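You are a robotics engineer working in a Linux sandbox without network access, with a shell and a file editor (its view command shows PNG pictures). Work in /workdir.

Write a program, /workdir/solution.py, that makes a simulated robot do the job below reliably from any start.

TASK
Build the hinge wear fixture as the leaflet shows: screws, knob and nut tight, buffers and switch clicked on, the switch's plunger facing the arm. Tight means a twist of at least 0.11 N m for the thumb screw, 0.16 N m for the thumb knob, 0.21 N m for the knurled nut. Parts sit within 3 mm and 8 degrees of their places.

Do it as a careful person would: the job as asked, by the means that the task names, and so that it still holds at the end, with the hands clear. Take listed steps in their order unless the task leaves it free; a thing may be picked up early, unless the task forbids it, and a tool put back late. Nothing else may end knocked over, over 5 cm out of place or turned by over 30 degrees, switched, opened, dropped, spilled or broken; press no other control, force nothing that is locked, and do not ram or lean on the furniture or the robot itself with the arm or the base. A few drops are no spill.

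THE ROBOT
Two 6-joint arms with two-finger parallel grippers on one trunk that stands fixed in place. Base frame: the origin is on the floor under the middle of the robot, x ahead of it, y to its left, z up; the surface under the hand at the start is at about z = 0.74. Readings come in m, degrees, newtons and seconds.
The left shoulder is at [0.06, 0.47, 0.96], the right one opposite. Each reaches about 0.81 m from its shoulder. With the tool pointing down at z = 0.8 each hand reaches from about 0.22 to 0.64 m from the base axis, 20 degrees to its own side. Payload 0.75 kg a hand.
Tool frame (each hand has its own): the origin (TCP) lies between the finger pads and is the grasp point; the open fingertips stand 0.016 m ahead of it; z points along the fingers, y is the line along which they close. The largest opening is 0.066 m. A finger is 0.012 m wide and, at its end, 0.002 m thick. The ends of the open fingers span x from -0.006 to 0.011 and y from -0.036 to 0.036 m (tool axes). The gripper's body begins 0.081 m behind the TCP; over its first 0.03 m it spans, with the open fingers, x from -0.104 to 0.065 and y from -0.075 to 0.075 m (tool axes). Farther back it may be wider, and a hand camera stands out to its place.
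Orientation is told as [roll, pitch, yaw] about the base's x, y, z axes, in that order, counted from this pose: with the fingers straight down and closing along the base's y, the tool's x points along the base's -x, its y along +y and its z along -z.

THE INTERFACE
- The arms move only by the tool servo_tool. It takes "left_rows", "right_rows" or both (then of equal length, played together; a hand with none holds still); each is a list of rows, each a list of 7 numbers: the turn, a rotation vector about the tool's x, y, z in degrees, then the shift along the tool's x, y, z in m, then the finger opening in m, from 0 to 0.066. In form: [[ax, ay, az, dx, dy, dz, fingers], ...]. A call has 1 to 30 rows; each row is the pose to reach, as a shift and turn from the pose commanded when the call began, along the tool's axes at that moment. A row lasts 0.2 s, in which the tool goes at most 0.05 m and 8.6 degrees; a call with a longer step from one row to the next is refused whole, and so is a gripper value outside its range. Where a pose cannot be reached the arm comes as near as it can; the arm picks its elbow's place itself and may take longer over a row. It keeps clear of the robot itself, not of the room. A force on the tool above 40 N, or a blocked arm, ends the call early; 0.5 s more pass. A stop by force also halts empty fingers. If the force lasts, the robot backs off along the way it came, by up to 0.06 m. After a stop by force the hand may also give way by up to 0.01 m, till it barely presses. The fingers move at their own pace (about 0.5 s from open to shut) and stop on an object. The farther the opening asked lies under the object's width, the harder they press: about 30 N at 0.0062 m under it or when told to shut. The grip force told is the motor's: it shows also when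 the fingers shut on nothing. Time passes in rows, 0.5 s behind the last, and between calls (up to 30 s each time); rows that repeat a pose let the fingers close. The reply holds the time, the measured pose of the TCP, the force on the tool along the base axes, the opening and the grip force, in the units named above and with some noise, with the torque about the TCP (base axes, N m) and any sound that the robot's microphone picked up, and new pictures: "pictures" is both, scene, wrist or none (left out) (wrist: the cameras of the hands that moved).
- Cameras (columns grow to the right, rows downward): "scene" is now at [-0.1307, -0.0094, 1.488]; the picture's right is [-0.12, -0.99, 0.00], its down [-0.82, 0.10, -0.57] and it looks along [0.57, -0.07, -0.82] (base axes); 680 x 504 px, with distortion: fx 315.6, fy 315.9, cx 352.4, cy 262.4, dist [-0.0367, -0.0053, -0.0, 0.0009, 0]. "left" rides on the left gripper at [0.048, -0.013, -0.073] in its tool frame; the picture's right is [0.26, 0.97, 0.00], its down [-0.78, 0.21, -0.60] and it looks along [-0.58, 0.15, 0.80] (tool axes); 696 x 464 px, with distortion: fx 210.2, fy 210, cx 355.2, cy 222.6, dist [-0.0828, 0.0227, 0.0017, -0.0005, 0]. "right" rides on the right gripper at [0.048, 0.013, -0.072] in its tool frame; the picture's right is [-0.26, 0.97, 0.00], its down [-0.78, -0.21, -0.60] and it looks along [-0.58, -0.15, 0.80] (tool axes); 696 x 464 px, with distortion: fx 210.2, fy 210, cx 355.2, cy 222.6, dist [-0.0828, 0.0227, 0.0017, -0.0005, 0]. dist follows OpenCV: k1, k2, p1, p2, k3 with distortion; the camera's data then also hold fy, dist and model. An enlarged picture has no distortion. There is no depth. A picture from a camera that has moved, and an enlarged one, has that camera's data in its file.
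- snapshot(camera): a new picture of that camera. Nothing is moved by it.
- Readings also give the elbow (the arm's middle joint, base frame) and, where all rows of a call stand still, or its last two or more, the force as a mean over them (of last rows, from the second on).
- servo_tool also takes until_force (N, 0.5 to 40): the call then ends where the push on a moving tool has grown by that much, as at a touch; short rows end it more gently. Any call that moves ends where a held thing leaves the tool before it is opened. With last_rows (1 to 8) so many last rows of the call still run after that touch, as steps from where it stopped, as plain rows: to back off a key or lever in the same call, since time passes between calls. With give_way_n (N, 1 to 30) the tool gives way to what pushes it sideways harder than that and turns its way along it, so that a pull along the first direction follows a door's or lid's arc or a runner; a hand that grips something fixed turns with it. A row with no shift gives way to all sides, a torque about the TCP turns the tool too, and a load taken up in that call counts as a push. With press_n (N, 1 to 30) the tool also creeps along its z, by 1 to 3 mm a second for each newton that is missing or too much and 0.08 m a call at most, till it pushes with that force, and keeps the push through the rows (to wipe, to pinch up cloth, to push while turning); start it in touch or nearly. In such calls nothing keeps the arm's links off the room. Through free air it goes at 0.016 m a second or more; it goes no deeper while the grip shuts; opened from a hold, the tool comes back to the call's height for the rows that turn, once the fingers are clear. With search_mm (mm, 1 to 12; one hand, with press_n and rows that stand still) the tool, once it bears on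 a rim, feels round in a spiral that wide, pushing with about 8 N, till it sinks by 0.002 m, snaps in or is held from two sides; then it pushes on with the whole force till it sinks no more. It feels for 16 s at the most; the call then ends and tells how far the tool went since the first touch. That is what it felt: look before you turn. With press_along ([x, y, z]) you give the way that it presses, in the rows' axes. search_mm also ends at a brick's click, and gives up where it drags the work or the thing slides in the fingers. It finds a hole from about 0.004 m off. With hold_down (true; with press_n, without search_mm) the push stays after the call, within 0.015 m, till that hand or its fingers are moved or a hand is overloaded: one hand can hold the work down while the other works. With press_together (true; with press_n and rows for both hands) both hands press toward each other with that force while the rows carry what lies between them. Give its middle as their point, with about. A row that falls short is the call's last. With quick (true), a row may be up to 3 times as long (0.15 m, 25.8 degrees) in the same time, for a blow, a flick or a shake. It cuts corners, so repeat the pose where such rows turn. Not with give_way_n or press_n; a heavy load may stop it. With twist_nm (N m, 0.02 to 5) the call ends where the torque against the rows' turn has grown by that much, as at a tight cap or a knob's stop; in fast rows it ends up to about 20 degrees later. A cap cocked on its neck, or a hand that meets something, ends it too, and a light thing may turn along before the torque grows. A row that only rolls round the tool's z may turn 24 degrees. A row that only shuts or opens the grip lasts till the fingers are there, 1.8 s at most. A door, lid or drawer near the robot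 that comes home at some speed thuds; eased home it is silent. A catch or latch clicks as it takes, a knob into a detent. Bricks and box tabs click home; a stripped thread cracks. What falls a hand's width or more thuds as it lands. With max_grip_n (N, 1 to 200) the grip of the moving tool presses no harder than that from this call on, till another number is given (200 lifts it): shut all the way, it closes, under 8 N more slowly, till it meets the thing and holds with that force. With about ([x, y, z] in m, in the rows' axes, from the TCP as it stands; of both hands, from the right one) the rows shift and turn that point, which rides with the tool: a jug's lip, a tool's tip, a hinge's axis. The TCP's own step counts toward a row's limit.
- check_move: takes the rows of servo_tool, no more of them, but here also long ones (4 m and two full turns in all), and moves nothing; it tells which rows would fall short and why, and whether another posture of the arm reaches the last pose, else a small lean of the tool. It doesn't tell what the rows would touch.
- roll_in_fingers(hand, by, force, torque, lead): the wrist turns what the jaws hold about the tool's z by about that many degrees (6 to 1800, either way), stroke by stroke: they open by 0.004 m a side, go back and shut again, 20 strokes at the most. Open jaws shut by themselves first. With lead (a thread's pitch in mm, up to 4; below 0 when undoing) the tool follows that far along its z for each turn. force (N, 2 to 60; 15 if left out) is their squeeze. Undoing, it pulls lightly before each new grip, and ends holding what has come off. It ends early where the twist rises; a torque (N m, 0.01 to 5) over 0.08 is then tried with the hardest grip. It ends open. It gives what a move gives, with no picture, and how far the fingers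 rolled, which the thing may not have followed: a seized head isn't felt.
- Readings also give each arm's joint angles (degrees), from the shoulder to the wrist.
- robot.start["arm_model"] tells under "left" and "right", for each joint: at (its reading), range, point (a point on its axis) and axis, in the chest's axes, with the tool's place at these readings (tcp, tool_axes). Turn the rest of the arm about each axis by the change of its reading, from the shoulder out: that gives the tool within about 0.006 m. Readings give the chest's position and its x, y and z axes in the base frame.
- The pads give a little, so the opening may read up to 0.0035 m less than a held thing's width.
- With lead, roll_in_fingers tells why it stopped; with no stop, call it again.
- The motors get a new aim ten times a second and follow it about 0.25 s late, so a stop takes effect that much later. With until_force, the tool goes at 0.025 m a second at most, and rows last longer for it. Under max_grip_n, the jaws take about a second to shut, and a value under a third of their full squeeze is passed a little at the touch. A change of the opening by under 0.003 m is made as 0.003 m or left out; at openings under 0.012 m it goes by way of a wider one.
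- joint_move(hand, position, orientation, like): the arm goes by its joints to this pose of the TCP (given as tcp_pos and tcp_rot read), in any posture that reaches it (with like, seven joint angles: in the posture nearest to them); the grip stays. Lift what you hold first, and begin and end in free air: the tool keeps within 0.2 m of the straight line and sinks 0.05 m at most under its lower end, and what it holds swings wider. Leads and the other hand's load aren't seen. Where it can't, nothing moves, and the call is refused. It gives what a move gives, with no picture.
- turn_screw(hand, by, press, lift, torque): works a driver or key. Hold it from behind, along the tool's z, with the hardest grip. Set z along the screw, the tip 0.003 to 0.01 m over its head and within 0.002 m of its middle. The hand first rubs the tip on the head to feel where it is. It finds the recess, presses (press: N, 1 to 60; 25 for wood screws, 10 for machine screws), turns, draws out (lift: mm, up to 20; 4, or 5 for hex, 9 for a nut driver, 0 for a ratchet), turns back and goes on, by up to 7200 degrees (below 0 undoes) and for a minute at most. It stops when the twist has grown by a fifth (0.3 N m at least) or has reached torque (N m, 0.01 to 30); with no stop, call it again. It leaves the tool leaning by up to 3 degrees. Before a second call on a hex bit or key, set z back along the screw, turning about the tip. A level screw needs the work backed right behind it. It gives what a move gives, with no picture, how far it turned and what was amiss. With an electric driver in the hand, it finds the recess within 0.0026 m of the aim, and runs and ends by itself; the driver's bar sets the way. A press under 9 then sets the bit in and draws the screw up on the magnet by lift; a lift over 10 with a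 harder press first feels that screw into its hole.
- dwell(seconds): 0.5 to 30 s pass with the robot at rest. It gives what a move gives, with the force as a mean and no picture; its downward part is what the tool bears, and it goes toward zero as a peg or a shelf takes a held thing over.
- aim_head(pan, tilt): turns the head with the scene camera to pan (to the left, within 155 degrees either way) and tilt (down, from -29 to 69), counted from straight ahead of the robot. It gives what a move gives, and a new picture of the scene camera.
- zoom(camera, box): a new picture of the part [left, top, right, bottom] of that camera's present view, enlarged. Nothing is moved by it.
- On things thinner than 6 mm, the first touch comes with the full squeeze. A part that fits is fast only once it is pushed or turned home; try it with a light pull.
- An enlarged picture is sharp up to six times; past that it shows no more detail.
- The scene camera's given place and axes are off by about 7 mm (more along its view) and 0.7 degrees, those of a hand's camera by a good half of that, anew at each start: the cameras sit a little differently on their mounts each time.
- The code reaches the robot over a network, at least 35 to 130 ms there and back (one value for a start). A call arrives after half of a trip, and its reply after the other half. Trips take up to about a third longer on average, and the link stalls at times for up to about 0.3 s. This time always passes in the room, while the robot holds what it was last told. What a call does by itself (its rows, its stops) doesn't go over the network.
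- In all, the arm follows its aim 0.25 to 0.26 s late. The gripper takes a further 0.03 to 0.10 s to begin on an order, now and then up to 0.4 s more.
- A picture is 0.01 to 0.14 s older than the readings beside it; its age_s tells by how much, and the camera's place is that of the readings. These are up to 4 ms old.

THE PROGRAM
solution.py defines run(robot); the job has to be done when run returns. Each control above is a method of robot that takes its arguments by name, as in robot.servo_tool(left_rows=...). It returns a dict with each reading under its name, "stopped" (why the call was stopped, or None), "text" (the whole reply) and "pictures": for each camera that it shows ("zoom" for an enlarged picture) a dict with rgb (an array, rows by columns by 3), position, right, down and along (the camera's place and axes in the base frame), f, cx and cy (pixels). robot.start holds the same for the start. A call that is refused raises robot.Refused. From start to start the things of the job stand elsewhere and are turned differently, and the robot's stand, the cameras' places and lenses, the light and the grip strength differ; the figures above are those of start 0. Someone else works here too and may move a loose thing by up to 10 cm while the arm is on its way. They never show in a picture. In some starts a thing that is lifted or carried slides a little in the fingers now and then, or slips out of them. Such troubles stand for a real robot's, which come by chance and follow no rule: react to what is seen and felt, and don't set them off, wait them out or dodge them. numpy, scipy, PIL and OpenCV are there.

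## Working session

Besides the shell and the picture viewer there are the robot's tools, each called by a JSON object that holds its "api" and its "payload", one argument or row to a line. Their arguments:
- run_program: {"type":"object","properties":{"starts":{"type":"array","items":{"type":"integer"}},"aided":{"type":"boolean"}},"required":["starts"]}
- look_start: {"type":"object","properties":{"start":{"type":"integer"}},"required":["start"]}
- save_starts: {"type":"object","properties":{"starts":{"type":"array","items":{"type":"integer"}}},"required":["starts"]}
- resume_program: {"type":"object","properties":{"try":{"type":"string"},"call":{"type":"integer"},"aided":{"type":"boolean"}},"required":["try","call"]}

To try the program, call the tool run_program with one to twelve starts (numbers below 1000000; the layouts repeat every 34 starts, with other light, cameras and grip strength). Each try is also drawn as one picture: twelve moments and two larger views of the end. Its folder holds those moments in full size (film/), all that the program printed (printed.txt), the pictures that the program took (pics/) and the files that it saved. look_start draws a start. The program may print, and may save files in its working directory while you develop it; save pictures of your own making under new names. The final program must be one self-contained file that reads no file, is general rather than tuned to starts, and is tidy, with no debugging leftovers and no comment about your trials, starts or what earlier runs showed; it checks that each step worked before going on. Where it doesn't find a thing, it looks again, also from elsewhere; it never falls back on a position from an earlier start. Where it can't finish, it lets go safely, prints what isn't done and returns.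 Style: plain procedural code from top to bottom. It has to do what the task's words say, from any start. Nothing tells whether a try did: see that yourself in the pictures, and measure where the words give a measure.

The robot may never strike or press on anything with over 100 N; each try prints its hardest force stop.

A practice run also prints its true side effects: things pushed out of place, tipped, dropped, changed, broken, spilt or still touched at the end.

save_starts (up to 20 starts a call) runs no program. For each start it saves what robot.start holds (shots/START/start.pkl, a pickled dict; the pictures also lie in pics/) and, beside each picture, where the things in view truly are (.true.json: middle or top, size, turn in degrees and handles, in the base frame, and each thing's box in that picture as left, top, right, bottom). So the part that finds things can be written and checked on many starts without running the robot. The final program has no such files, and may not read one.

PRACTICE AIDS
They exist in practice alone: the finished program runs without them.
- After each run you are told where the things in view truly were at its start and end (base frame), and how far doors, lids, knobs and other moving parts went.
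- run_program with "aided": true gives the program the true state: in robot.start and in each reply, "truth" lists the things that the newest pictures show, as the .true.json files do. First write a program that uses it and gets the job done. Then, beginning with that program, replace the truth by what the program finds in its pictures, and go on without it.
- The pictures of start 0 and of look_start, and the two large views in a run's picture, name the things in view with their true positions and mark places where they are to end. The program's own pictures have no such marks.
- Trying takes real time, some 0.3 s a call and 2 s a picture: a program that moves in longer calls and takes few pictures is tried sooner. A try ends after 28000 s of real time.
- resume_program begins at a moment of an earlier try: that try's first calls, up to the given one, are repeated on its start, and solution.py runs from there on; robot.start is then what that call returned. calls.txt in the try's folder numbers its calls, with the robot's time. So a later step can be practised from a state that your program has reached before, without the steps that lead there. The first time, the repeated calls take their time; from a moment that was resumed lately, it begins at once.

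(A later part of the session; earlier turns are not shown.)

```bash
cd /workdir/src; cat p9_job.py
```

```text
# ---------------------------------------------------------------- bringing the fixture within reach

def footprint(T):
    return map_pixels(moved(T, box(-155, 155, -75, 75, 0, 0)))


def lane(goal, margin):
    """The part of the map that the fixture sweeps on its way to the goal."""
    area = paint(np.ones(MAP_SIZE[::-1], np.uint8), np.vstack([footprint(state.fixture.T), footprint(goal)]), 0)
    return cv2.distanceTransform(area, cv2.DIST_L2, 3) <= margin


def reach_cost(T):
    """How awkward it is, with the fixture at T, to work on it from above."""
    points = moved(T, [(-123, 20, 70), (-123, -20, 70), (-75, 0, 135), (85, 0, 135), (20, 54, 70)])
    tools = shift(*points.T) @ tool_poses(0, [0, 0, 0, 0, 15], 0)
    return np.minimum(np.min([posture_costs(hand, tools, 25) for hand in HANDS], axis=0), [99, 99, 99, 99, 9]).sum()


def working_place():
    """The place for the fixture that is best to reach and disturbs least."""
    start, options = state.fixture.T, []
    square = turn("z", 90 * np.sign(heading(start[:3, 0])))
    for goal in shift(*grid(range(400, 521, 10), range(-100, 101, 10))) @ square:
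        cost = reach_cost(goal) + abs(goal[0, 3] - start[0, 3]) / 60 + abs(goal[1, 3] - start[1, 3]) / 25
        if np.isfinite(cost) and state.spare[map_cells(moved(goal, box(-155, 155, -75, 75, 0, 0)))].min() > 5:
            options.append((cost, goal))
    for _, goal in sorted(options, key=lambda option: option[0]):
        rack = state.things["rack"]
        if rack.T is None or not lane(goal, 10)[map_cells(moved(rack.T, rack.cloud))].any():
            return goal
    raise Trouble("there is no place for the fixture within reach")


def leaning_tools(points, opening, rise, distance=0):
    """Tool poses of all leans with the pads' middle that far short of the points, and what they cost each hand."""
    k, bearing, tilt, spin = grid(range(len(points)), range(-90, 91, 15), range(0, 61, 10), (0, 180))
    tools = shift(*np.array(points)[k].T) @ tool_poses(bearing, tilt, spin) @ shift(*-PAD - [0, 0, distance])
    return tools, tool_costs(tools, opening, rise)


def pulling_tool(hand, point, way, hooks):
    """The best tool pose to pull with: shut fingertips standing on the point, or fingers round a post there."""
    map_room()
    tools, costs = leaning_tools([point + [0, 0, 14 * hooks]], 1 if hooks else 32, 45)
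    costs += posture_costs(hand, shift(*way) @ tools, 45)
    costs += 15 * tools[:, 0, 2] ** 2 if hooks else 30 * (1 - abs(tools[:, 0, 1]))
    costs[1 - HANDS.index(hand)] = np.inf
    tool = cheapest(tools, costs)[1]
    tips = moved(tool, [(-1.9, 0, 15.7), (8.1, 0, 15.7)])
    return shift(*(point - tips[tips[:, 2].argmin()]) * hooks) @ tool


def pull_fixture(goal):
    """Draws the fixture to the goal, with one hand pressed into the block's pocket and the other one on a post."""
    fixture = state.fixture
    near = -np.sign(fixture.T[0, 1])
    hook, grip = HANDS if near < 0 else HANDS[::-1]
    tools, ways = {}, {}
    for hand, point in ((grip, (128.1, near * 50, 44)), (hook, (-103, near * 20, 39.5))):
        ways[hand] = (moved(goal, point) - moved(fixture.T, point)) * [1, 1, 0]
        hold = inverse(fixture.T) @ pulling_tool(hand, moved(fixture.T, point), ways[hand], hand == hook)
        state.arms[hand].opening = 0 if hand == hook else 34
        go_to(hand, joints_for(hand, shift(z=45) @ fixture.T @ hold))
        sight_base(hand, fixture, moved(fixture.T, point))
        tools[hand] = fixture.T @ hold
        slide(hand, shift(z=12) @ tools[hand])
        settle(hand, shift(z=2) @ tools[hand], 1.5)
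        say("pull", hand, 180 - lean(tools[hand]), heading(tools[hand][:3, 2]), to_twist(hold)[3:], miss(hand, tools[hand]), ways[hand]) #D
    set_opening(grip, 0)
    slide(hook, shift(z=-4) @ tools[hook], 0.1)
    tools[hook] = shift(-3.5, 0, miss(hook, tools[hook])[2]) @ tools[hook]
    forces = {hook: np.array([-8.0, 0, -12]), grip: np.array([-8.0, 0, 0])}
    ends = np.r_[0, np.linspace(0, 1, int(max(length(way) for way in ways.values()) / 15) + 3), 1]
    for share, end in zip(ends, ends[1:]):
        commands = {}
        for hand, way in ways.items():
            goals = joints_for(hand, shift(*np.outer(way, np.linspace(share, end, 5))) @ tools[hand])
            commands[hand] = (aimed(goals[0], goals) + [bend(hand, q, forces[hand] * (end > 0 or [0, 0, 1]))
                                                        for q in goals])[1:]
        send(commands)
        lags = {hand: miss(hand, shift(*way * end) @ tools[hand]) for hand, way in ways.items()}
        for hand, lag in lags.items():
            forces[hand] = np.clip(forces[hand] - 0.6 * (lag - np.clip(lag, -3, 3)), (-24, -5, -10), (0, 5, 0))
            say("pulled", hand, lag, forces[hand], state.reply[hand + "_force"]) #D
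        forces[hook][2] = 0.6 * forces[hook][0] - 7 - state.setbacks
        if abs(lags[hook][2]) > 5 or not grips(grip, 15.7):
            break
    for hand in HANDS:
        relax(hand)
    move_fixture(shift(*moved(true_tool(grip), PAD)[:2] - moved(tools[grip], PAD)[:2]) @ fixture.T)
    set_opening(grip, 34)
    for hand in HANDS:
        lift(hand)


def bring_within_reach():
    """Clears the way and draws the fixture nearer, till the fingers can work on it from above."""
    for _ in range(8):
        goal = working_place()
        say("goal", to_twist(goal), reach_cost(goal), "now", to_twist(state.fixture.T), reach_cost(state.fixture.T)) #D
        if reach_cost(state.fixture.T) < reach_cost(goal) + 3:
            return
        state.spare[lane(goal, 15)] = 0
        swept = lane(goal, 10)
        in_lane = [thing for thing in placed()
                   if thing.width and not thing.base and swept[map_cells(moved(thing.T, thing.cloud))].any()]
        for thing in sorted(in_lane, key=lambda thing: -thing.height):
            fetch(thing, goal @ on_fixture(thing), 60, aside=True)
        if not in_lane:
            pull_fixture(goal)
        survey()
        checkpoint("cleared" if in_lane else "pulled") #D
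    raise Trouble("the fixture does not come within reach")


# ------------------------------------------------------------------------------------- assembly

def step(base, seat, depth, stop=0, twist=0, clicks=False, hang=2.5):
    """Where a part sits on its base, how far it slides on, and how much higher it may hang at first.

    At the stop above its seat, a thread takes it, to be tightened to the twist in N m, or a catch that clicks.
    """
    return Record(base=base, seat=shift(*seat), depth=depth, stop=stop, twist=twist, clicks=clicks, hang=hang)


STEPS = {"bracket": step("fixture", (-75, 0, 40), 3),
         "first screw": step("bracket", (-48, 20, -7), 12, 5.5, 0.11),
         "second screw": step("bracket", (-48, -20, -7), 12, 5.5, 0.11),
         "thrust washer": step("bracket", (0, 0, 5), 80),
         "bearing": step("bracket", (0, 0, 9), 76),
         "door arm": step("bracket", (0, 0, 23), 62),
         "bush": step("bracket", (0, 0, 24), 61, hang=13),
         "sleeve": step("bracket", (0, 0, 43), 42),
         "top washer": step("bracket", (0, 0, 63), 22),
         "knob": step("bracket", (0, 0, 67.5), 17.5, 7.5, 0.16),
         "black disc": step("door arm", (160, 0, 12), 53),
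         "silver disc": step("door arm", (160, 0, 24), 41),
         "gold disc": step("door arm", (160, 0, 36), 29),
         "nut": step("door arm", (160, 0, 48), 17, 7.5, 0.21),
         "switch": step("fixture", (20, 52, 46.7), 8.2, 1.5, clicks=True),
         "first buffer": step("fixture", (128.1, 50, 55.2), 11.8, 1.5, clicks=True),
         "second buffer": step("fixture", (128.1, -50, 55.2), 11.8, 1.5, clicks=True)}


def on_fixture(thing):
    """The part's pose in the fixture's frame when all is built."""
    if thing is state.fixture:
        return np.eye(4)
    return on_fixture(state.things[STEPS[thing.name].base]) @ STEPS[thing.name].seat


def seat_of(thing):
    return state.things[STEPS[thing.name].base].T @ STEPS[thing.name].seat


def raised(thing):
    """How high the part is above its seat."""
    return (inverse(seat_of(thing)) @ thing.T)[2, 3]


def slide_on(hand, tool, depth, stop):
    """Lowers the held part from its entry to stop above its seat; tells how high above the seat it comes to rest.

    Where it catches, it is lifted a little and tried with another aim.
    """
    aim = shift(z=-depth - 3) @ settle(hand, shift(z=depth + 3) @ tool, 0.7)
    height, catches = depth + 3, 0
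    while True:
        height = max(height - 8, stop - 4)
        slide(hand, shift(z=height) @ aim, 0.1)
        off = miss(hand, tool)
        say("  down", round(height, 1), off, state.reply[hand + "_force"]) #D
        if off[2] < stop + 2.5 and height < stop:
            return off[2]
        if off[2] > height + 4:
            catches += 1
            if catches > 6:
                return off[2]
            search = 0.25 * (catches - 1) * np.array([np.cos(2.4 * catches), np.sin(2.4 * catches)])
            aim, height = shift(*search - 0.6 * np.clip(off[:2], -2, 2)) @ aim, off[2] + 3
            slide(hand, shift(z=height + 1) @ aim, 0.15)


def put_on(thing):
    """Fetches the part and slides it onto its seat, as far as it goes without turning or force."""
    task = STEPS[thing.name]
    base = state.things[task.base]
    move = fetch(thing, shift(z=max(task.stop, 3)) @ seat_of(thing), task.depth + 20 - task.stop)
    hand = move.hand
    checkpoint("fetched " + thing.name) #D
    for attempt in range(4):
        map_room()
        target = moved(seat_of(thing), [0, 0, task.depth])
        tool = holding_pose(hand, seat_of(thing), move.put)
        lookout = viewing_pose(hand, shift(z=task.depth) @ tool, target)
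        if not attempt:
            bring_over(hand, shift(z=12) @ lookout)
        slide(hand, lookout)
        check_hold(hand)
        sight_base(hand, base, target)
        tool = holding_pose(hand, seat_of(thing), move.put)
        slide(hand, shift(z=task.depth + 11) @ tool)
        state.clicked = False
        height = slide_on(hand, tool, task.depth, task.stop)
        if height < task.stop + task.hang:
            break
        slide(hand, shift(z=task.depth + 14) @ tool)
    else:
        raise Trouble(f"the {thing.name} does not go on")
    relax(hand)
    checkpoint("on " + thing.name) #D
    let_go(hand)
    thing.base, thing.T = base, shift(z=height * (height > 2.5)) @ seat_of(thing)
    thing.fast = state.clicked
    check_seat(hand, thing, height * (height > 2.5))


def ease_in(bush):
    """Stirs the door arm round the pin till the bush drops into its hole."""
    door_arm = state.things["door arm"]
    map_room(door_arm)
    tools = door_arm.T @ grasps(door_arm)[0]
    hand, tool = cheapest(tools, tool_costs(tools, door_arm.width + 12, 60))
    state.arms[hand].opening = door_arm.width + 16
    bring_over(hand, shift(z=60) @ tool)
    slide(hand, shift(z=15) @ tool)
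    settle(hand, tool, 1.4)
    relax(hand)
    set_opening(hand, 0)
    tool, angles = true_tool(hand), np.arange(1, 49) * np.pi / 6
    radii = np.minimum(angles / 4, 2 * (angles[-1] - angles))
    travel(hand, joints_for(hand, shift(radii * np.cos(angles), radii * np.sin(angles), 1) @ tool))
    relax(hand)
    set_opening(hand, door_arm.width + 12)
    lift(hand)
    bush.T = seat_of(bush)
    check_seat(hand, bush, 0)


def check_seat(hand, thing, height):
    """Sees that the part sits on its seat, or at most by the height above it; in doubt, from other sides too."""
    looks = []
    while len(looks) < 3:
        if looks:
            map_room()
            tools, costs = leaning_tools([moved(thing.T, [0, 0, thing.height])], FULL_OPENING, 10, 45)
            hand, tool = cheapest(tools, costs + state.chance.uniform(0, 12, costs.shape))
            bring_over(hand, tool)
        set_opening(hand, FULL_OPENING)
        sight_fixture(hand, centre(thing))
        seat = seat_of(thing)
        view = hand_view(hand, moved(thing.T, thing.cloud), 14)
        view.blockers += in_the_way(thing)
        errors = freedom(moved(seat, thing.grips[0] * [0, 0, 1]), 1, (0.7, 0.7, 3))
        found = best_fit([fit(view, thing.shape, shift(z=z) @ seat, errors, 0, (8, 6, 4, 3, 2, 1.5, 1))
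                          for z in range(0, int(height) + 13, 3)])
        show("check " + thing.name, view, found) #D
        off = to_twist(inverse(seat) @ found.T)
        say("check", thing.name, off) #D
        if found.support > 0.45 and length(off[3:5]) < 3 and off[5] < height + 3 and length(off[:2]) < 8:
            thing.T = thing.T @ turn("z", off[2] * (thing.name == "door arm"))
            return
        looks.append(found)
    if best_fit(looks).support > 0.55:
        thing.T = best_fit(looks).T
    else:
        thing.T = thing.base = None
    raise Trouble(f"the {thing.name} does not sit on its seat")


def tighten(thing):
    """Screws the part down stroke by stroke, and then slowly up to its twist."""
    task = STEPS[thing.name]
    map_room(thing)
    opening, spins = thing.width + 7, np.arange(-150, 151, 5)
    tools = seat_of(thing) @ shift(z=thing.height - 4) @ turn("z", np.arange(360)) @ TOOL_DOWN @ shift(-1, 0, -PAD[2])
    hand = cheapest(tools, tool_costs(tools, opening, task.depth + 15))[0]
    arm, angles = state.arms[hand], joints_for(hand, tools)[:, 5]
    tools = tools[abs(angles - spins[:, None]).argmin(1)]
    blocked = np.flatnonzero(np.r_[True, gripper_room(tools, opening) < 3, True])
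    k = np.diff(blocked).argmax()
    tool, first, last = tools[blocked[k]], spins[blocked[k]], spins[blocked[k + 1] - 2]
    say("tighten", hand, first, last) #D
    arm.opening = FULL_OPENING
    bring_over(hand, shift(z=task.stop + 35) @ tool)
    tool = shift(*spot(hand, thing, 2)[:2, 3]) @ tool
    arm.opening = opening + 6
    slide(hand, shift(z=task.stop + 20) @ tool, 0.1)

    def grip_anew():
        rest = arm.command * [1, 1, 1, 1, 1, 0]
        back = [rest + [0, 0, 0, 0, 0, angle] for angle in np.linspace(arm.q[5], first, int(abs(arm.q[5] - first) / 23) + 2)]
        send({hand: back[:1] * 2 + back + back[-1:]}, [arm.opening] + [opening] * (len(back) + 2))
        say("   at", miss(hand, tool)) #D
        if length(miss(hand, tool)) > 2.3:
            slide(hand, shift(z=7) @ tool, 0.2)
            settle(hand, tool, 0.8)
            relax(hand)
        set_opening(hand, 0)
        if not grips(hand, thing.width):
            raise Trouble(f"the fingers miss the {thing.name}")

    def roll(angle, **options):
        rows = [arm.command + [0, 0, 0, 0, 0, a] for a in np.linspace(0, angle, int(angle / 9) + 2)[1:]]
        reply = send({hand: rows + rows[-1:]}, **options)
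        return np.inf if reply["stopped"] else (arm.command - arm.q - friction(arm.q))[5] / JOINT_GIVE[5]

    def snug():
        """Turns on in small steps till the twist is well over what is asked; tells the most that was felt."""
        grip_anew()
        twists = [0]
        while max(twists) < 1.4 * task.twist and len(twists) < 12 and arm.command[5] + 4 < last:
            twists.append(roll(4))
        say("snug", np.array(twists), round(arm.gap, 1), state.reply[hand + "_wrist_torque"]) #D
        return max(twists)

    turned, felt = 0, []
    while sum(twist > 1.4 * task.twist for twist in felt) < 2 and sum(twist > 1.1 * task.twist for twist in felt) < 4:
        if turned > 360 * (task.depth + 5):
            raise Trouble(f"the {thing.name} turns without getting tight")
        if felt and felt[-1] > 0.8 * task.twist:
            felt.append(snug())
        else:
            grip_anew()
            felt = [min(roll(last - first, twist_nm=task.twist), task.twist)]
            say("stroke", turned, round(felt[0], 3), round(arm.gap, 1), state.reply[hand + "_wrist_torque"]) #D
        turned += last - first
    set_opening(hand, opening)
    thing.T = seat_of(thing)
    lift(hand)
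    check_seat(hand, thing, 0)


def press_home(thing):
    """Presses on the part with shut fingers, harder and harder, till it clicks."""
    top = moved(thing.T, [0, 0, thing.height + 6])
    map_room(thing)
    hand, tool = cheapest(*leaning_tools([top], 1, 35))
    arm = state.arms[hand]
    arm.opening = FULL_OPENING
    bring_over(hand, shift(z=30) @ tool)
    tool = shift(*spot(hand, thing, 2)[:2, 3]) @ tool
    set_opening(hand, 0)
    settle(hand, shift(z=5) @ tool, 0.7)
    slide(hand, shift(z=-2) @ tool, 0.05)
    state.clicked = False
    for force in range(4, 33, 4):
        goal = joints_for(hand, shift(z=miss(hand, tool)[2]) @ tool)
        load = bend(hand, goal, [0, 0, -force])
        rows = spaced(hand, [goal - droop(goal) + load + np.clip(load / 0.3, -1, 1) * friction(goal)], 0.1)
        send({hand: rows + rows[-1:]})
        say("press", force, miss(hand, tool), state.reply[hand + "_force"], state.clicked) #D
        if state.clicked:
            break
    thing.T = seat_of(thing)
    lift(hand)
    check_seat(hand, thing, 0)
    if not state.clicked:
        raise Trouble(f"the {thing.name} does not click")


def mount(thing):
    task = STEPS[thing.name]
    if not thing.base or raised(thing) > task.stop + task.hang + 2:
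        put_on(thing)
        checkpoint("put " + thing.name) #D
    if task.twist:
        tighten(thing)
    elif task.clicks and not thing.fast:
        press_home(thing)
    elif raised(thing) > 1 and thing.name == "bush":
        ease_in(thing)
    elif raised(thing) > 2.5:
        put_on(thing)


# -------------------------------------------------------------------------------------- the job

def prepare():
    """Finds the fixture, learns the errors of the arms and of the head's camera from it, and finds the parts."""
    view = scene_view()
    read_table(view, True)
    calibrate()
    fixture = state.fixture
    found = fit(make_view(view.rgb, view.T, view.f, view.centre), fixture.shape, fixture.T,
                freedom(view.T[:3, 3], 0.7, 7), 30, WIDE[5:])
    say("scene", found.support, to_twist(fixture.T @ inverse(found.T))) #D
    if found.support > 0.6:
        state.scene_error = fixture.T @ inverse(found.T) @ state.scene_error
    survey()


def clear_hands():
    """Sets down what a hand still holds where it came from, lets go and parks the arms."""
    for hand, arm in state.arms.items():
        if state.room is None:
            travel(hand, [parking(hand)])
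        elif arm.held and grips(hand, arm.width):
            lift(hand)
            bring_over(hand, shift(z=40) @ arm.taken_at)
            touch_down(hand, arm.taken_at)
            let_go(hand)
        elif length(arm.q - parking(hand)) > 5:
            arm.held = None
            relax(hand)
            set_opening(hand, arm.opening or arm.gap + 9)
            lift(hand)
    park(*HANDS)


def persist(action, *things):
    """Does the action. After a setback it clears the hands, looks at everything anew and tries another way."""
    for state.setbacks in range(7):
        try:
            if state.setbacks:
                clear_hands()
            if state.setbacks and action is not prepare:
                survey()
                bring_within_reach()
            action(*things)
            return
        except (Trouble, state.robot.Refused, ValueError, np.linalg.LinAlgError) as trouble:
            print("Setback:", trouble)
            say("SETBACK", trouble); state.room is None or checkpoint("setback") #D
            if state.setbacks >= 3: break #D
            if not isinstance(trouble, Trouble): import traceback; say(traceback.format_exc()) #D
    raise Trouble("too many setbacks")


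def run(robot):
    start_up(robot)
    to_do = list(STEPS)
    try:
        persist(prepare)
        checkpoint("prepared") #D
        persist(bring_within_reach)
        while to_do:
            persist(mount, state.things[to_do[0]])
            checkpoint("mounted " + to_do[0]) #D
            to_do.pop(0)
    except Trouble:
        print("Not done:", ", ".join(to_do))
    clear_hands()
```

```bash
cd /workdir/src; cat p8_handle.py; cat p7_survey.py
```

```text
# ------------------------------------------------------------------------------------- handling

def centre(thing):
    return moved(thing.T, thing.middle)


def tidied(thing, T):
    """The pose with an even thing's top up, a nearly upright one upright, and a round one's y axis level."""
    if thing.even and lean(T) > 90:
        T = T @ shift(z=thing.height) @ turn("y", 180)
    if min(lean(T), 180 - lean(T)) < 6:
        middle = moved(T, thing.middle)
        T = shift(*middle) @ aligning(T[:3, 2], np.array([0, 0, np.sign(T[2, 2])])) @ shift(*-middle) @ T
    elif thing.round:
        T = T @ turn("z", heading(T[2, :2]))
    return T


def move_fixture(T):
    change = T @ inverse(state.fixture.T)
    for thing in placed():
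        if thing is state.fixture or thing.base:
            thing.T = change @ thing.T


def in_the_way(*left_out):
    """What may hide a thing from a camera, apart from the things left out."""
    return [(thing.shape, thing.T, 1.0) for thing in placed(*left_out)] \
        + [(arm.held.shape, true_tool(hand) @ arm.grip, 1.5) for hand, arm in state.arms.items() if arm.held]


def pixels_per_mm(view, point):
    return view.f / length(point - view.T[:3, 3])


def spot(hand, thing, slack):
    """Finds a thing within slack of its place in the hand's camera, and tells how it has moved."""
    view = hand_view(hand, moved(thing.T, thing.cloud), 2 * slack + 4)
    view.blockers += in_the_way(thing)
    old, before = thing.T, centre(thing)

    def attempt(T, tip):
        middle = moved(T, thing.middle)
        return fit(view, thing.shape, T, freedom(middle, (tip, tip, 6), (slack, slack, 2)),
                   int(1.4 * slack * pixels_per_mm(view, middle)), (8, 6, 4, 3, 2, 1.5, 1))

    found = attempt(old, 0.5 if abs(wrapped(4 * lean(old))) < 12 else 5)
    others = thing.guesses[1:6] if found.support < 0.9 else []
    if found.support < 0.7 and thing.round and not thing.base:
        turns = attitudes(thing)[0]
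        others += [shift(*before) @ R @ shift(*-thing.middle) for R in turns[::len(turns) // 40 | 1]]
    for T in others:
        other = attempt(T, 8)
        found = other if other.support > found.support + 0.05 else found
    show("spot " + thing.name, view, found) #D
    if found.support < (0.45 if thing.base else 0.6):
        raise Trouble(f"the {thing.name} is not where it was")
    new = tidied(thing, found.T)
    swing = aligning(old[:3, 2], new[:3, 2]) if thing.round else pose((new @ inverse(old))[:3, :3], (0, 0, 0))
    change = shift(*moved(new, thing.middle)) @ swing @ shift(*-before)
    thing.T, thing.guesses = change @ old, []
    say("spot", centre(thing) - before, to_twist(swing)[:3], "at", centre(thing), lean(thing.T).round()) #D
    return change


def slide(hand, T, speed=0.3):
    """Moves along a straight line to the tool pose."""
    start = true_tool(hand)
    twist = to_twist(inverse(start) @ T)
    shares = np.linspace(0, 1, int(length(twist[3:]) / 12 + length(twist[:3]) / 8) + 2)[1:]
    goals = joints_for(hand, np.array([start @ from_twist(twist * share) for share in shares]))
    if np.isnan(goals).any():
        raise Trouble("a place is out of reach")
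    travel(hand, goals, speed)


def miss(hand, T):
    """How far the held thing's foot, else the pads' middle, is from where the tool pose would have it."""
    point = state.arms[hand].grip[:3, 3] if state.arms[hand].held else PAD
    return moved(true_tool(hand), point) - moved(T, point)


def settle(hand, T, tolerance):
    """Comes down on the tool pose, again and again with a better aim, till it is met. Gives that aim."""
    aim = T
    for attempt in range(5):
        if attempt:
            aim = shift(*np.clip(miss(hand, T), -3, 3) * [-0.5, -0.5, -0.3]) @ aim
            slide(hand, shift(z=7) @ aim, 0.2)
        slide(hand, aim, 0.1)
        say("settle", miss(hand, T)) #D
        if length(miss(hand, T) / [1, 1, 3]) < tolerance:
            break
    return aim


def lift(hand):
    """Rises straight up till the fingers and what they hold are clear."""
    arm, tool = state.arms[hand], true_tool(hand)
    map_room(arm.held)
    points = np.vstack([pair(FINGER_END, arm.gap)] + ([moved(arm.grip, arm.held.cloud)] if arm.held else []))
    heights = np.arange(25, 101, 5)
    rise = heights[np.argmax((room(shift(z=heights) @ tool, points) > 14) | (heights == 100))] + 12
    while rise > 0 and not joints_for(hand, shift(z=rise) @ tool)[2] > 18:
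        rise -= 5
    slide(hand, shift(z=rise) @ tool)


def grips(hand, width):
    """Whether the fingers have shut on something that wide."""
    return abs(state.arms[hand].gap - width + 1.5) < 3.5


def check_hold(hand):
    """Measures how the held thing sits in the fingers."""
    arm = state.arms[hand]
    thing, tool = arm.held, true_tool(hand)
    if not grips(hand, arm.width):
        raise Trouble(f"the {thing.name} is not in the fingers")
    T = tool @ arm.grip
    view = hand_view(hand, moved(T, thing.cloud), 12)
    pad = moved(tool, PAD)

    def attempt(pivot, slack):
        errors = np.vstack([freedom(pad, (0.5, slack, 1), (slack, 0.4, slack), tool),
                            freedom(T[:3, 3], (0, 0, 5 * (len(thing.spins) > 2)), 0, T)])
        start = tool @ shift(*PAD) @ turn("y", pivot) @ shift(*-PAD) @ arm.grip
        return fit(view, thing.shape, start, errors, int(2 * slack * pixels_per_mm(view, pad)), (6, 4, 3, 2, 1.5, 1))

    found = attempt(0, 1.5)
    if found.support < 0.85:
        slipped = best_fit([attempt(pivot, 5) for pivot in (0, -10, 10, -22, 22)])
        say("  slipped?", round(found.support, 2), round(slipped.support, 2)) #D
        found = slipped if slipped.support > found.support + 0.08 else found
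    show("hold " + thing.name, view, found) #D
    if found.support < 0.4:
        raise Trouble(f"the {thing.name} sits badly in the fingers")
    say("hold", "gap", round(arm.gap, 1), "turn", to_twist(inverse(tool) @ found.T @ inverse(arm.grip))[:3], "shift", moved(inverse(tool) @ found.T, thing.grips[0]) - moved(arm.grip, thing.grips[0])) #D
    arm.grip = inverse(tool) @ found.T


def pick(hand, thing, tool, width):
    """Takes the thing up with the tool pose, unless it turns out to lie otherwise than was thought."""
    arm, between_pads = state.arms[hand], moved(inverse(thing.T) @ tool, PAD)
    above = max(45, moved(thing.T, thing.cloud)[:, 2].max() - tool[2, 3] + 30)
    arm.opening = FULL_OPENING
    bring_over(hand, shift(z=above) @ tool)
    change = spot(hand, thing, 12)
    if length(to_twist(change)[:3]) > 10:
        return False
    map_room(thing)
    opening = widened(width, 10 + np.clip(gripper_room(tool[None], widened(width, 10))[0] - 3, 0, 8))
    tool = change @ tool
    slide(hand, shift(z=26) @ tool)
    tool = spot(hand, thing, 3) @ tool
    arm.opening = opening
    slide(hand, shift(z=18) @ tool, 0.1)
    settle(hand, tool, 1.4)
    if miss(hand, tool)[2] > 3.5:
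        raise Trouble(f"the fingers do not get round the {thing.name}")
    grip = inverse(true_tool(hand)) @ thing.T
    arm.grip = shift(y=-moved(grip, between_pads)[1]) @ grip
    arm.held, arm.width, arm.taken_at, thing.T, thing.base = thing, width, tool, None, None
    set_opening(hand, 0)
    lift(hand)
    check_hold(hand)
    return True


def holding_pose(hand, place, planned):
    """The tool pose near the planned one that brings the held thing to the place."""
    arm = state.arms[hand]
    tools = place @ turn("z", np.arange(360.0) if arm.held.round else [0]) @ inverse(arm.grip)
    return tools[length(to_twist(inverse(planned) @ tools)[:, :3], axis=1).argmin()]


def let_go(hand):
    arm = state.arms[hand]
    thing, arm.held = arm.held, None
    thing.T = tidied(thing, true_tool(hand) @ arm.grip)
    set_opening(hand, arm.width + 7)
    lift(hand)


def touch_down(hand, tool):
    """Lowers the hand to the tool pose or, if that comes first, till it meets something."""
    slide(hand, shift(z=12) @ tool)
    for height in (6, 2, -2):
        slide(hand, shift(z=height) @ tool, 0.1)
        if miss(hand, tool)[2] > height + 3:
            break
    say("touch down", miss(hand, tool)) #D


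def put_down(hand, place, planned):
    thing = state.arms[hand].held
    bring_over(hand, shift(z=40) @ planned)
    check_hold(hand)
    touch_down(hand, holding_pose(hand, place, planned))
    let_go(hand)
    thing.T = shift(z=place[2, 3] - thing.T[2, 3]) @ thing.T


def fetch(thing, seat, rise, aside=False):
    """Gets the thing into a hand in a way that suits the seat; with aside, onto a free place of the table."""
    for _ in range(7):
        look_for(thing)
        move = route(thing, seat, rise, aside)
        if pick(move.hand, thing, move.pick, move.width):
            if not move.final:
                put_down(move.hand, move.place, move.put)
            if move.final or aside:
                return move
    raise Trouble(f"the {thing.name} does not come to lie well")


def sight_fixture(hand, target):
    """Measures where the fixture lies from the hand as it stands, most closely at the target, which moves with it."""
    fixture = state.fixture
    view = hand_view(hand, target + np.array(box(-80, 80, -80, 80, 20 - target[2], 10)), 0)
    view.blockers += in_the_way(fixture)
    found = fit(view, fixture.shape, fixture.T, freedom(target, (0.3, 0.3, 1), (2, 2, 2)), 20, (5, 3, 2, 1.5, 1))
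    if found.support < 0.75:
        pushed = fit(view, fixture.shape, fixture.T, freedom(target, (0.3, 0.3, 4), (8, 8, 2)), 50, WIDE[3:])
        found = pushed if pushed.support > found.support + 0.1 else found
    show("seat fixture", view, found) #D
    if found.support < 0.5:
        raise Trouble("the fixture is not where it was")
    say("fixture", moved(found.T @ inverse(fixture.T), target) - target, to_twist(found.T @ inverse(fixture.T))[:3]) #D
    target = moved(found.T @ inverse(fixture.T), target)
    move_fixture(found.T)
    return target


def sight_base(hand, base, target):
    """Measures the fixture, and then more closely the part of it that takes the next one."""
    target = sight_fixture(hand, target)
    view = hand_view(hand, target + np.array(box(-22, 22, -22, 22, -15, 5)), 0)
    view.blockers += in_the_way(base)
    start = base.T
    if base.base:
        start = seat_of(base) @ turn("z", heading((inverse(seat_of(base)) @ base.T)[:3, 0]))
    errors = np.vstack([freedom(start[:3, 3], (0, 0, base.name == "door arm"), 0), freedom(target, 0, (0.7, 0.7, 1.2))])
    found = fit(view, base.shape, start, errors, 0, (12, 8, 6, 4, 3, 2, 1.5, 1))
    show("seat " + base.name, view, found) #D
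    say("base", moved(found.T @ inverse(start), target) - target) #D
    if found.support > 0.5 and base.base:
        base.T = found.T
    elif found.support > 0.5:
        move_fixture(found.T)


def viewing_pose(hand, entry, target):
    """A tool pose over the entry from which the held thing does not hide the target."""
    arm = state.arms[hand]
    bearing, distance = grid(np.radians(range(0, 360, 30)), range(0, 61, 10))
    tools = shift(distance * np.cos(bearing), distance * np.sin(bearing), 14) @ entry
    costs = distance / 10 + np.minimum(posture_costs(hand, tools, 10) + crowding(gripper_room(tools, arm.gap)), 99)
    fingers = finger_shape(arm.gap) + finger_roots(arm.gap)
    for k, tool in enumerate(tools):
        eye, points = arm.mount[:3, 3], moved(inverse(tool), target + circle(7, 0)[::4])
        to_thing = inverse(arm.grip)
        costs[k] += 10 * np.mean(hidden(fingers, eye, points, 1)
                                 | hidden(arm.held.shape, moved(to_thing, eye), moved(to_thing, points), 1))
    return tools[costs.argmin()]


# --------------------------------------------------------------------------------------- survey

# Colours against that of the table, as logarithms: brightness, red over green, blue over both.
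COLOURS = {"table": (0, 0, 0), "shade": (-0.45, 0.01, -0.02), "grey": (0, -0.06, 0.17), "black": (-1, -0.07, 0.18),
           "navy": (-0.4, -0.28, 0.56), "blue": (-0.4, -0.48, 0.9), "green": (-0.6, -0.6, 0.03),
           "brass": (-0.1, 0.05, -0.34), "yellow": (-0.3, 0.11, -0.92), "gold": (-0.25, 0.17, -0.59),
           "wood": (-0.45, 0.22, -0.31), "copper": (-0.6, 0.44, -0.53), "orange": (-0.55, 0.52, -0.85),
           "red": (-0.8, 0.95, -0.47), "purple": (-0.45, 0.42, 0.6), "white": (0.28, -0.02, 0.06)}
COLOUR_NUMBERS = {name: number for number, name in enumerate(COLOURS)}
TAKEN = -1
LEAFLET_HEIGHT = 280
SADDLE_HEIGHT = 16


def top_view(lens, camera):
    """Enlarged pictures of the table, joined to one as from straight above with a pixel for each mm."""
    eye, size = lens.T[:3, 3], np.array(lens.rgb.shape[1::-1])
    above = Record(T=shift(*eye) @ turn("z", -90) @ turn("x", 180), f=eye[2], centre=map_pixels(eye))
    pixels = project(lens, box(150, 880, -760, 760, 0, 0))
    low, high = np.maximum(pixels.min(0), 0), np.minimum(pixels.max(0), size)
    tile = (high - low) / [4, 2] + 8
    total, weights = 0, 1e-6
    for corner in np.transpose(grid(np.linspace(low[0], high[0] - tile[0], 4), (low[1], high[1] - tile[1]))):
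        view = zoomed(camera, np.r_[corner, corner + tile], lens.T)
        rays = np.array([[1, 0, -view.centre[0]], [0, 1, -view.centre[1]], [0, 0, view.f]])
        H = [[above.f, 0, above.centre[0]], [0, above.f, above.centre[1]], [0, 0, 1]] \
            @ (inverse(above.T) @ view.T)[:3, :3] @ rays
        rows, columns = (np.minimum(np.arange(n), np.arange(n)[::-1]) for n in view.rgb.shape[:2])
        weight = cv2.warpPerspective(np.minimum.outer(rows, columns).astype(np.float32), H, MAP_SIZE)[..., None]
        total = total + weight * cv2.warpPerspective(view.rgb, H, MAP_SIZE, flags=cv2.INTER_CUBIC)
        weights = weights + weight
    return make_view((total / weights).astype(np.uint8), above.T, above.f, above.centre)


def colour_numbers(view):
    """The nearest known colour for each pixel of a top view; off the table, the pixels count as taken."""
    colours = np.log(view.soft + 8) @ np.array([[1 / 3, 1, -0.5], [1 / 3, -1, -0.5], [1 / 3, 0, 1]], np.float32)
    small, lit = colours[::4, ::4], view.layers[::4, ::4, 0] > 60
    table = np.median(small[40:130, 40:340][lit[40:130, 40:340]], axis=0)
    for tolerance in (2.5, 1.5, 1):
        bare = length((small - table) / [0.14, 0.025, 0.04], axis=2)[..., None] < tolerance
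        sums = sum(cv2.GaussianBlur(np.dstack([small * bare, bare]), (0, 0), s) * k for s, k in ((8, 1), (40, 0.05)))
        table = sums[..., :3] / (sums[..., 3:] + 1e-9)
    colours = (colours - cv2.resize(table, MAP_SIZE)) * np.float32([0.25, 1.4, 1])
    known = np.float32(list(COLOURS.values())) * np.float32([0.25, 1.4, 1])
    numbers = (2 * colours @ known.T - (known ** 2).sum(1)).argmax(2).astype(np.int8)
    numbers[numbers == COLOUR_NUMBERS["white"]] = COLOUR_NUMBERS["grey"]
    bare = max(patches(length(colours, axis=2) < 0.06, 15), key=cv2.contourArea)
    numbers[paint(np.zeros(numbers.shape, np.uint8), bare, 1) == 0] = TAKEN
    return numbers


def coloured(numbers, colours):
    return np.isin(numbers, [COLOUR_NUMBERS[colour] for colour in colours.split("/")])


def patches(mask, width):
    """The outlines of the mask's areas that are wider than the width, holes counted in."""
    def outlines(image):
        return cv2.findContours(image, cv2.RETR_EXTERNAL, cv2.CHAIN_APPROX_SIMPLE)[0]

    whole = cv2.drawContours(np.zeros(mask.shape, np.uint8), outlines(mask.astype(np.uint8)), -1, 1, cv2.FILLED)
    kernel = cv2.getStructuringElement(cv2.MORPH_ELLIPSE, (width, width))
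    return [points[:, 0] for points in outlines(cv2.morphologyEx(whole, cv2.MORPH_OPEN, kernel))]


def sketch(view, thing, T):
    """The thing's silhouette, with 1 for its main colour and 2 for the other, and where that begins in the view."""
    pieces = sorted(thing.solids, key=lambda piece: moved(T, piece.middle)[2])
    pixels = [project(view, moved(T, piece.points)) for piece in pieces]
    low = np.floor(np.vstack(pixels).min(0)).astype(int) - 5
    image = np.zeros((np.ceil(np.vstack(pixels).max(0)).astype(int) + 6 - low)[::-1], np.uint8)
    for piece, points in zip(pieces, pixels):
        paint(image, points - low, 1 if piece is thing.solids[0] else len(thing.colours))
    return image, low


def window(low, shape):
    return np.ix_(*(np.clip(np.arange(a, a + n), 0, most - 1) for a, n, most in zip(low[::-1], shape, MAP_SIZE[::-1])))


def likeness(view, thing, T, reach):
    """How well the colours of a top view match the thing near the pose, and the pose that matches best."""
    image, low = sketch(view, thing, T)
    numbers = view.numbers[window(low - reach, np.add(image.shape, 2 * reach))]
    main, other, bare = (np.float32(coloured(numbers, c)) for c in (thing.colours[0], thing.colours[-1], "table"))
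    kernel = np.ones((3, 3))
    core = cv2.erode(np.uint8(image == 1), kernel)
    rim = (cv2.dilate(image, kernel, iterations=4) > 0) & (cv2.dilate(image, kernel) == 0)
    scores = sum(cv2.matchTemplate(seen, np.float32(where), cv2.TM_CCORR)
                 for seen, where in ((main - bare / 2, core), (other - bare / 4, image == 2), (-main, rim)))
    row, column = np.unravel_index(scores.argmax(), scores.shape)
    scale = 1 - moved(T, thing.middle)[2] / view.f
    return scores.max() / (core.sum() + np.sum(image == 2)), shift((reach - row) * scale, (reach - column) * scale) @ T


def take_out(view, thing):
    """Marks the pixels that the thing accounts for."""
    image, low = sketch(view, thing, thing.T)
    area = window(low, image.shape)
    numbers = view.numbers[area]
    for k, colour in enumerate(thing.colours):
        near = cv2.dilate(np.uint8(image == k + 1), np.ones((5, 5))) > 0
        numbers[near & (coloured(numbers, colour) | (k > 0) | (thing.width > 0))] = TAKEN
    view.numbers[area] = numbers


def rested(view, thing, T):
    """The pose, moved along the line of sight till the thing rests on what is under it."""
    eye, points = view.T[:3, 3], np.vstack([corners(thing.solids), thing.middle * [1, 1, 0]])
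    for _ in range(2):
        at, ray = moved(T, points), eye - moved(T, thing.middle)
        T = shift(*ray / ray[2] * (view.ground[map_cells(at)] - at[:, 2]).max()) @ T
    return T


def attitudes(thing):
    """The ways in which the thing may lie, and how unlikely each is."""
    if not thing.round:
        rolls = (0, 90, 180, 270) if thing.name == "switch" else (0,)
        yaws, rolls = grid(range(0, 360, 10 if thing.name == "switch" else 4), rolls)
        return turn("z", yaws) @ turn("x", rolls), 0.1 * (rolls > 0)
    yaws, tilts = grid(range(0, 360, 15), range(0, 91 if thing.even else 181, 15))
    yaws, tilts = (angles[((yaws == 0) | (tilts % 180 > 0)) & (thing.stands | (tilts > 40))] for angles in (yaws, tilts))
    return turn("z", yaws) @ turn("y", tilts), 0.11 * (tilts % 90 > 0) + 0.05 * (tilts != 90 * (not thing.stands))


def find(view, thing):
    """Looks for the thing all over a top view; gives its likely poses, the best one first."""
    main = np.float32(coloured(view.numbers, thing.colours[0]))
    size = np.sqrt(np.prod(np.sort(np.ptp(thing.solids[0].points, axis=0))[1:]))
    density = cv2.blur(cv2.blur(main, (int(size * 0.7),) * 2), (int(size * 0.5),) * 2)
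    if "washer" in thing.name:
        density *= 1 + cv2.dilate(np.uint8(view.ground == SADDLE_HEIGHT), np.ones((31, 31)))
    turns, doubts = attitudes(thing)
    found = []
    for _ in range(4):
        row, column = np.unravel_index(density.argmax(), density.shape)
        if density[row, column] < 0.15 or any(entry[0] > 1.75 for entry in found):
            break
        cv2.circle(density, (int(column), int(row)), int(size), 0, cv2.FILLED)
        starts = shift(880 - row, 760 - column) @ turns @ shift(*-thing.solids[0].middle)
        matches = [likeness(view, thing, rested(view, thing, T), int(0.35 * size + 6) + 60 * (thing.name == "door arm"))
                   for T in starts]
        scores = np.array([score for score, _ in matches]) - doubts
        if scores.max() < 0.2:
            continue
        scores += thing.round * (lean(turns) % 180 < 1)
        for _ in range(12 if thing.round else 4):
            k = scores.argmax()
            T, tip = rested(view, thing, matches[k][1]), 5 if doubts[k] > 0.1 else 0.1
            errors = freedom(moved(T, thing.middle), (tip, tip, 4), (4, 4, 4))
            edges = fit(view, thing.shape, T, errors, 10, (3, 2, 1.5, 1, 0.7, 0.5))
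            on_saddle = "washer" in thing.name and abs(T[2, 3] - SADDLE_HEIGHT) < 1 and doubts[k] == 0
            found.append((likeness(view, thing, edges.T, 1)[0] + edges.support - doubts[k] + on_saddle / 2,
                          rested(view, thing, tidied(thing, edges.T))))
            found[-1] += (likeness(view, thing, edges.T, 1)[0], edges.support) #D
            scores[differences(thing, turns, turns[k]) < 20] = -1
    found.sort(key=lambda entry: -entry[0])
    state.scores = np.array([(f[0], f[2], f[3], lean(f[1])) for f in found]) #D
    found = [f[:2] for f in found] #D
    return [T for score, T in found if score > max(0.9, found[0][0] - 0.25)]


def differences(thing, poses, T):
    """By how many degrees the thing lies otherwise in the poses than in T."""
    return np.max([angle_between(poses[..., :3, k], T[:3, k]) for k in ((2,) if thing.round else (0, 2))], axis=0)


def note_surroundings(view):
    """Notes the table's edges, and the leaflet and whatever else stands at the back as tall obstacles."""
    state.surroundings = np.zeros(MAP_SIZE[::-1], np.float32)
    for points in patches(np.pad(view.numbers > COLOUR_NUMBERS["shade"], ((1, 0), (0, 0)), constant_values=True), 61):
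        if points[:, 1].min() < 5:
            paint(state.surroundings, points, LEAFLET_HEIGHT)
    state.surroundings = cv2.dilate(state.surroundings, np.ones((11, 11)))


def read_table(view, whole):
    """Finds the things that have no known place in a top view; in one of the whole table, the fixture too."""
    state.report = [] #D
    view.numbers, view.ground = colour_numbers(view), np.zeros(MAP_SIZE[::-1], np.float32)
    if whole:
        state.spare = cv2.distanceTransform(np.uint8(view.numbers != TAKEN), cv2.DIST_L2, 3)
    for thing in sorted(state.things.values(), key=lambda thing: thing.base is None and thing is not state.fixture):
        if thing is state.fixture and whole:
            poses = find(view, thing)
            if not poses:
                raise Trouble("the fixture is not to be seen")
            thing.T = poses[0] if thing.T is None else thing.T
            move_fixture(poses[0])
        elif thing.T is None:
            thing.guesses = find(view, thing)
            if not thing.guesses:
                continue
            thing.T = thing.guesses[0]
        state.report.append((thing.name, state.scores)) #D
        take_out(view, thing)
        view.blockers.append((thing.shape, thing.T, 1.0))
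        if not thing.width:
            view.ground = np.maximum(view.ground, cv2.erode(height_map([thing]), np.ones((5, 5))))
        if thing is state.fixture:
            if whole:
                note_surroundings(view)
            view.numbers[state.surroundings > 0] = TAKEN


def scene_view():
    park(*HANDS)
    picture = state.robot.aim_head(pan=0, tilt=55)["pictures"]["scene"]
    T = state.scene_error @ told_pose(picture)
    return top_view(make_view(picture["rgb"], T, picture["f"], (picture["cx"], picture["cy"])), "scene")


def survey():
    """Finds the fixture and all loose things anew."""
    view = scene_view()
    for thing in placed(state.fixture):
        thing.T = thing.T if thing.base else None
    read_table(view, True)
    show_table(view) #D


def look_for(thing):
    """Looks for a thing that the head's camera has missed, from above with the hands' cameras."""
    for hand, x, y in product(HANDS, (420, 560), (80, 330)):
        if thing.T is None:
            lens = state.arms[hand].lens
            eye = np.array([x, y * np.sign(SHOULDER[hand][1]), 340])
            T = tool_poses(heading(eye - SHOULDER[hand]), 30, 180)
            bring_over(hand, shift(*eye - moved(T, state.arms[hand].mount[:3, 3])) @ T)
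            lens.T = camera_pose(hand)
            view = top_view(lens, hand)
            read_table(view, False)
            show_table(view) #D
    if thing.T is None:
        raise Trouble(f"the {thing.name} is nowhere to be seen")
```

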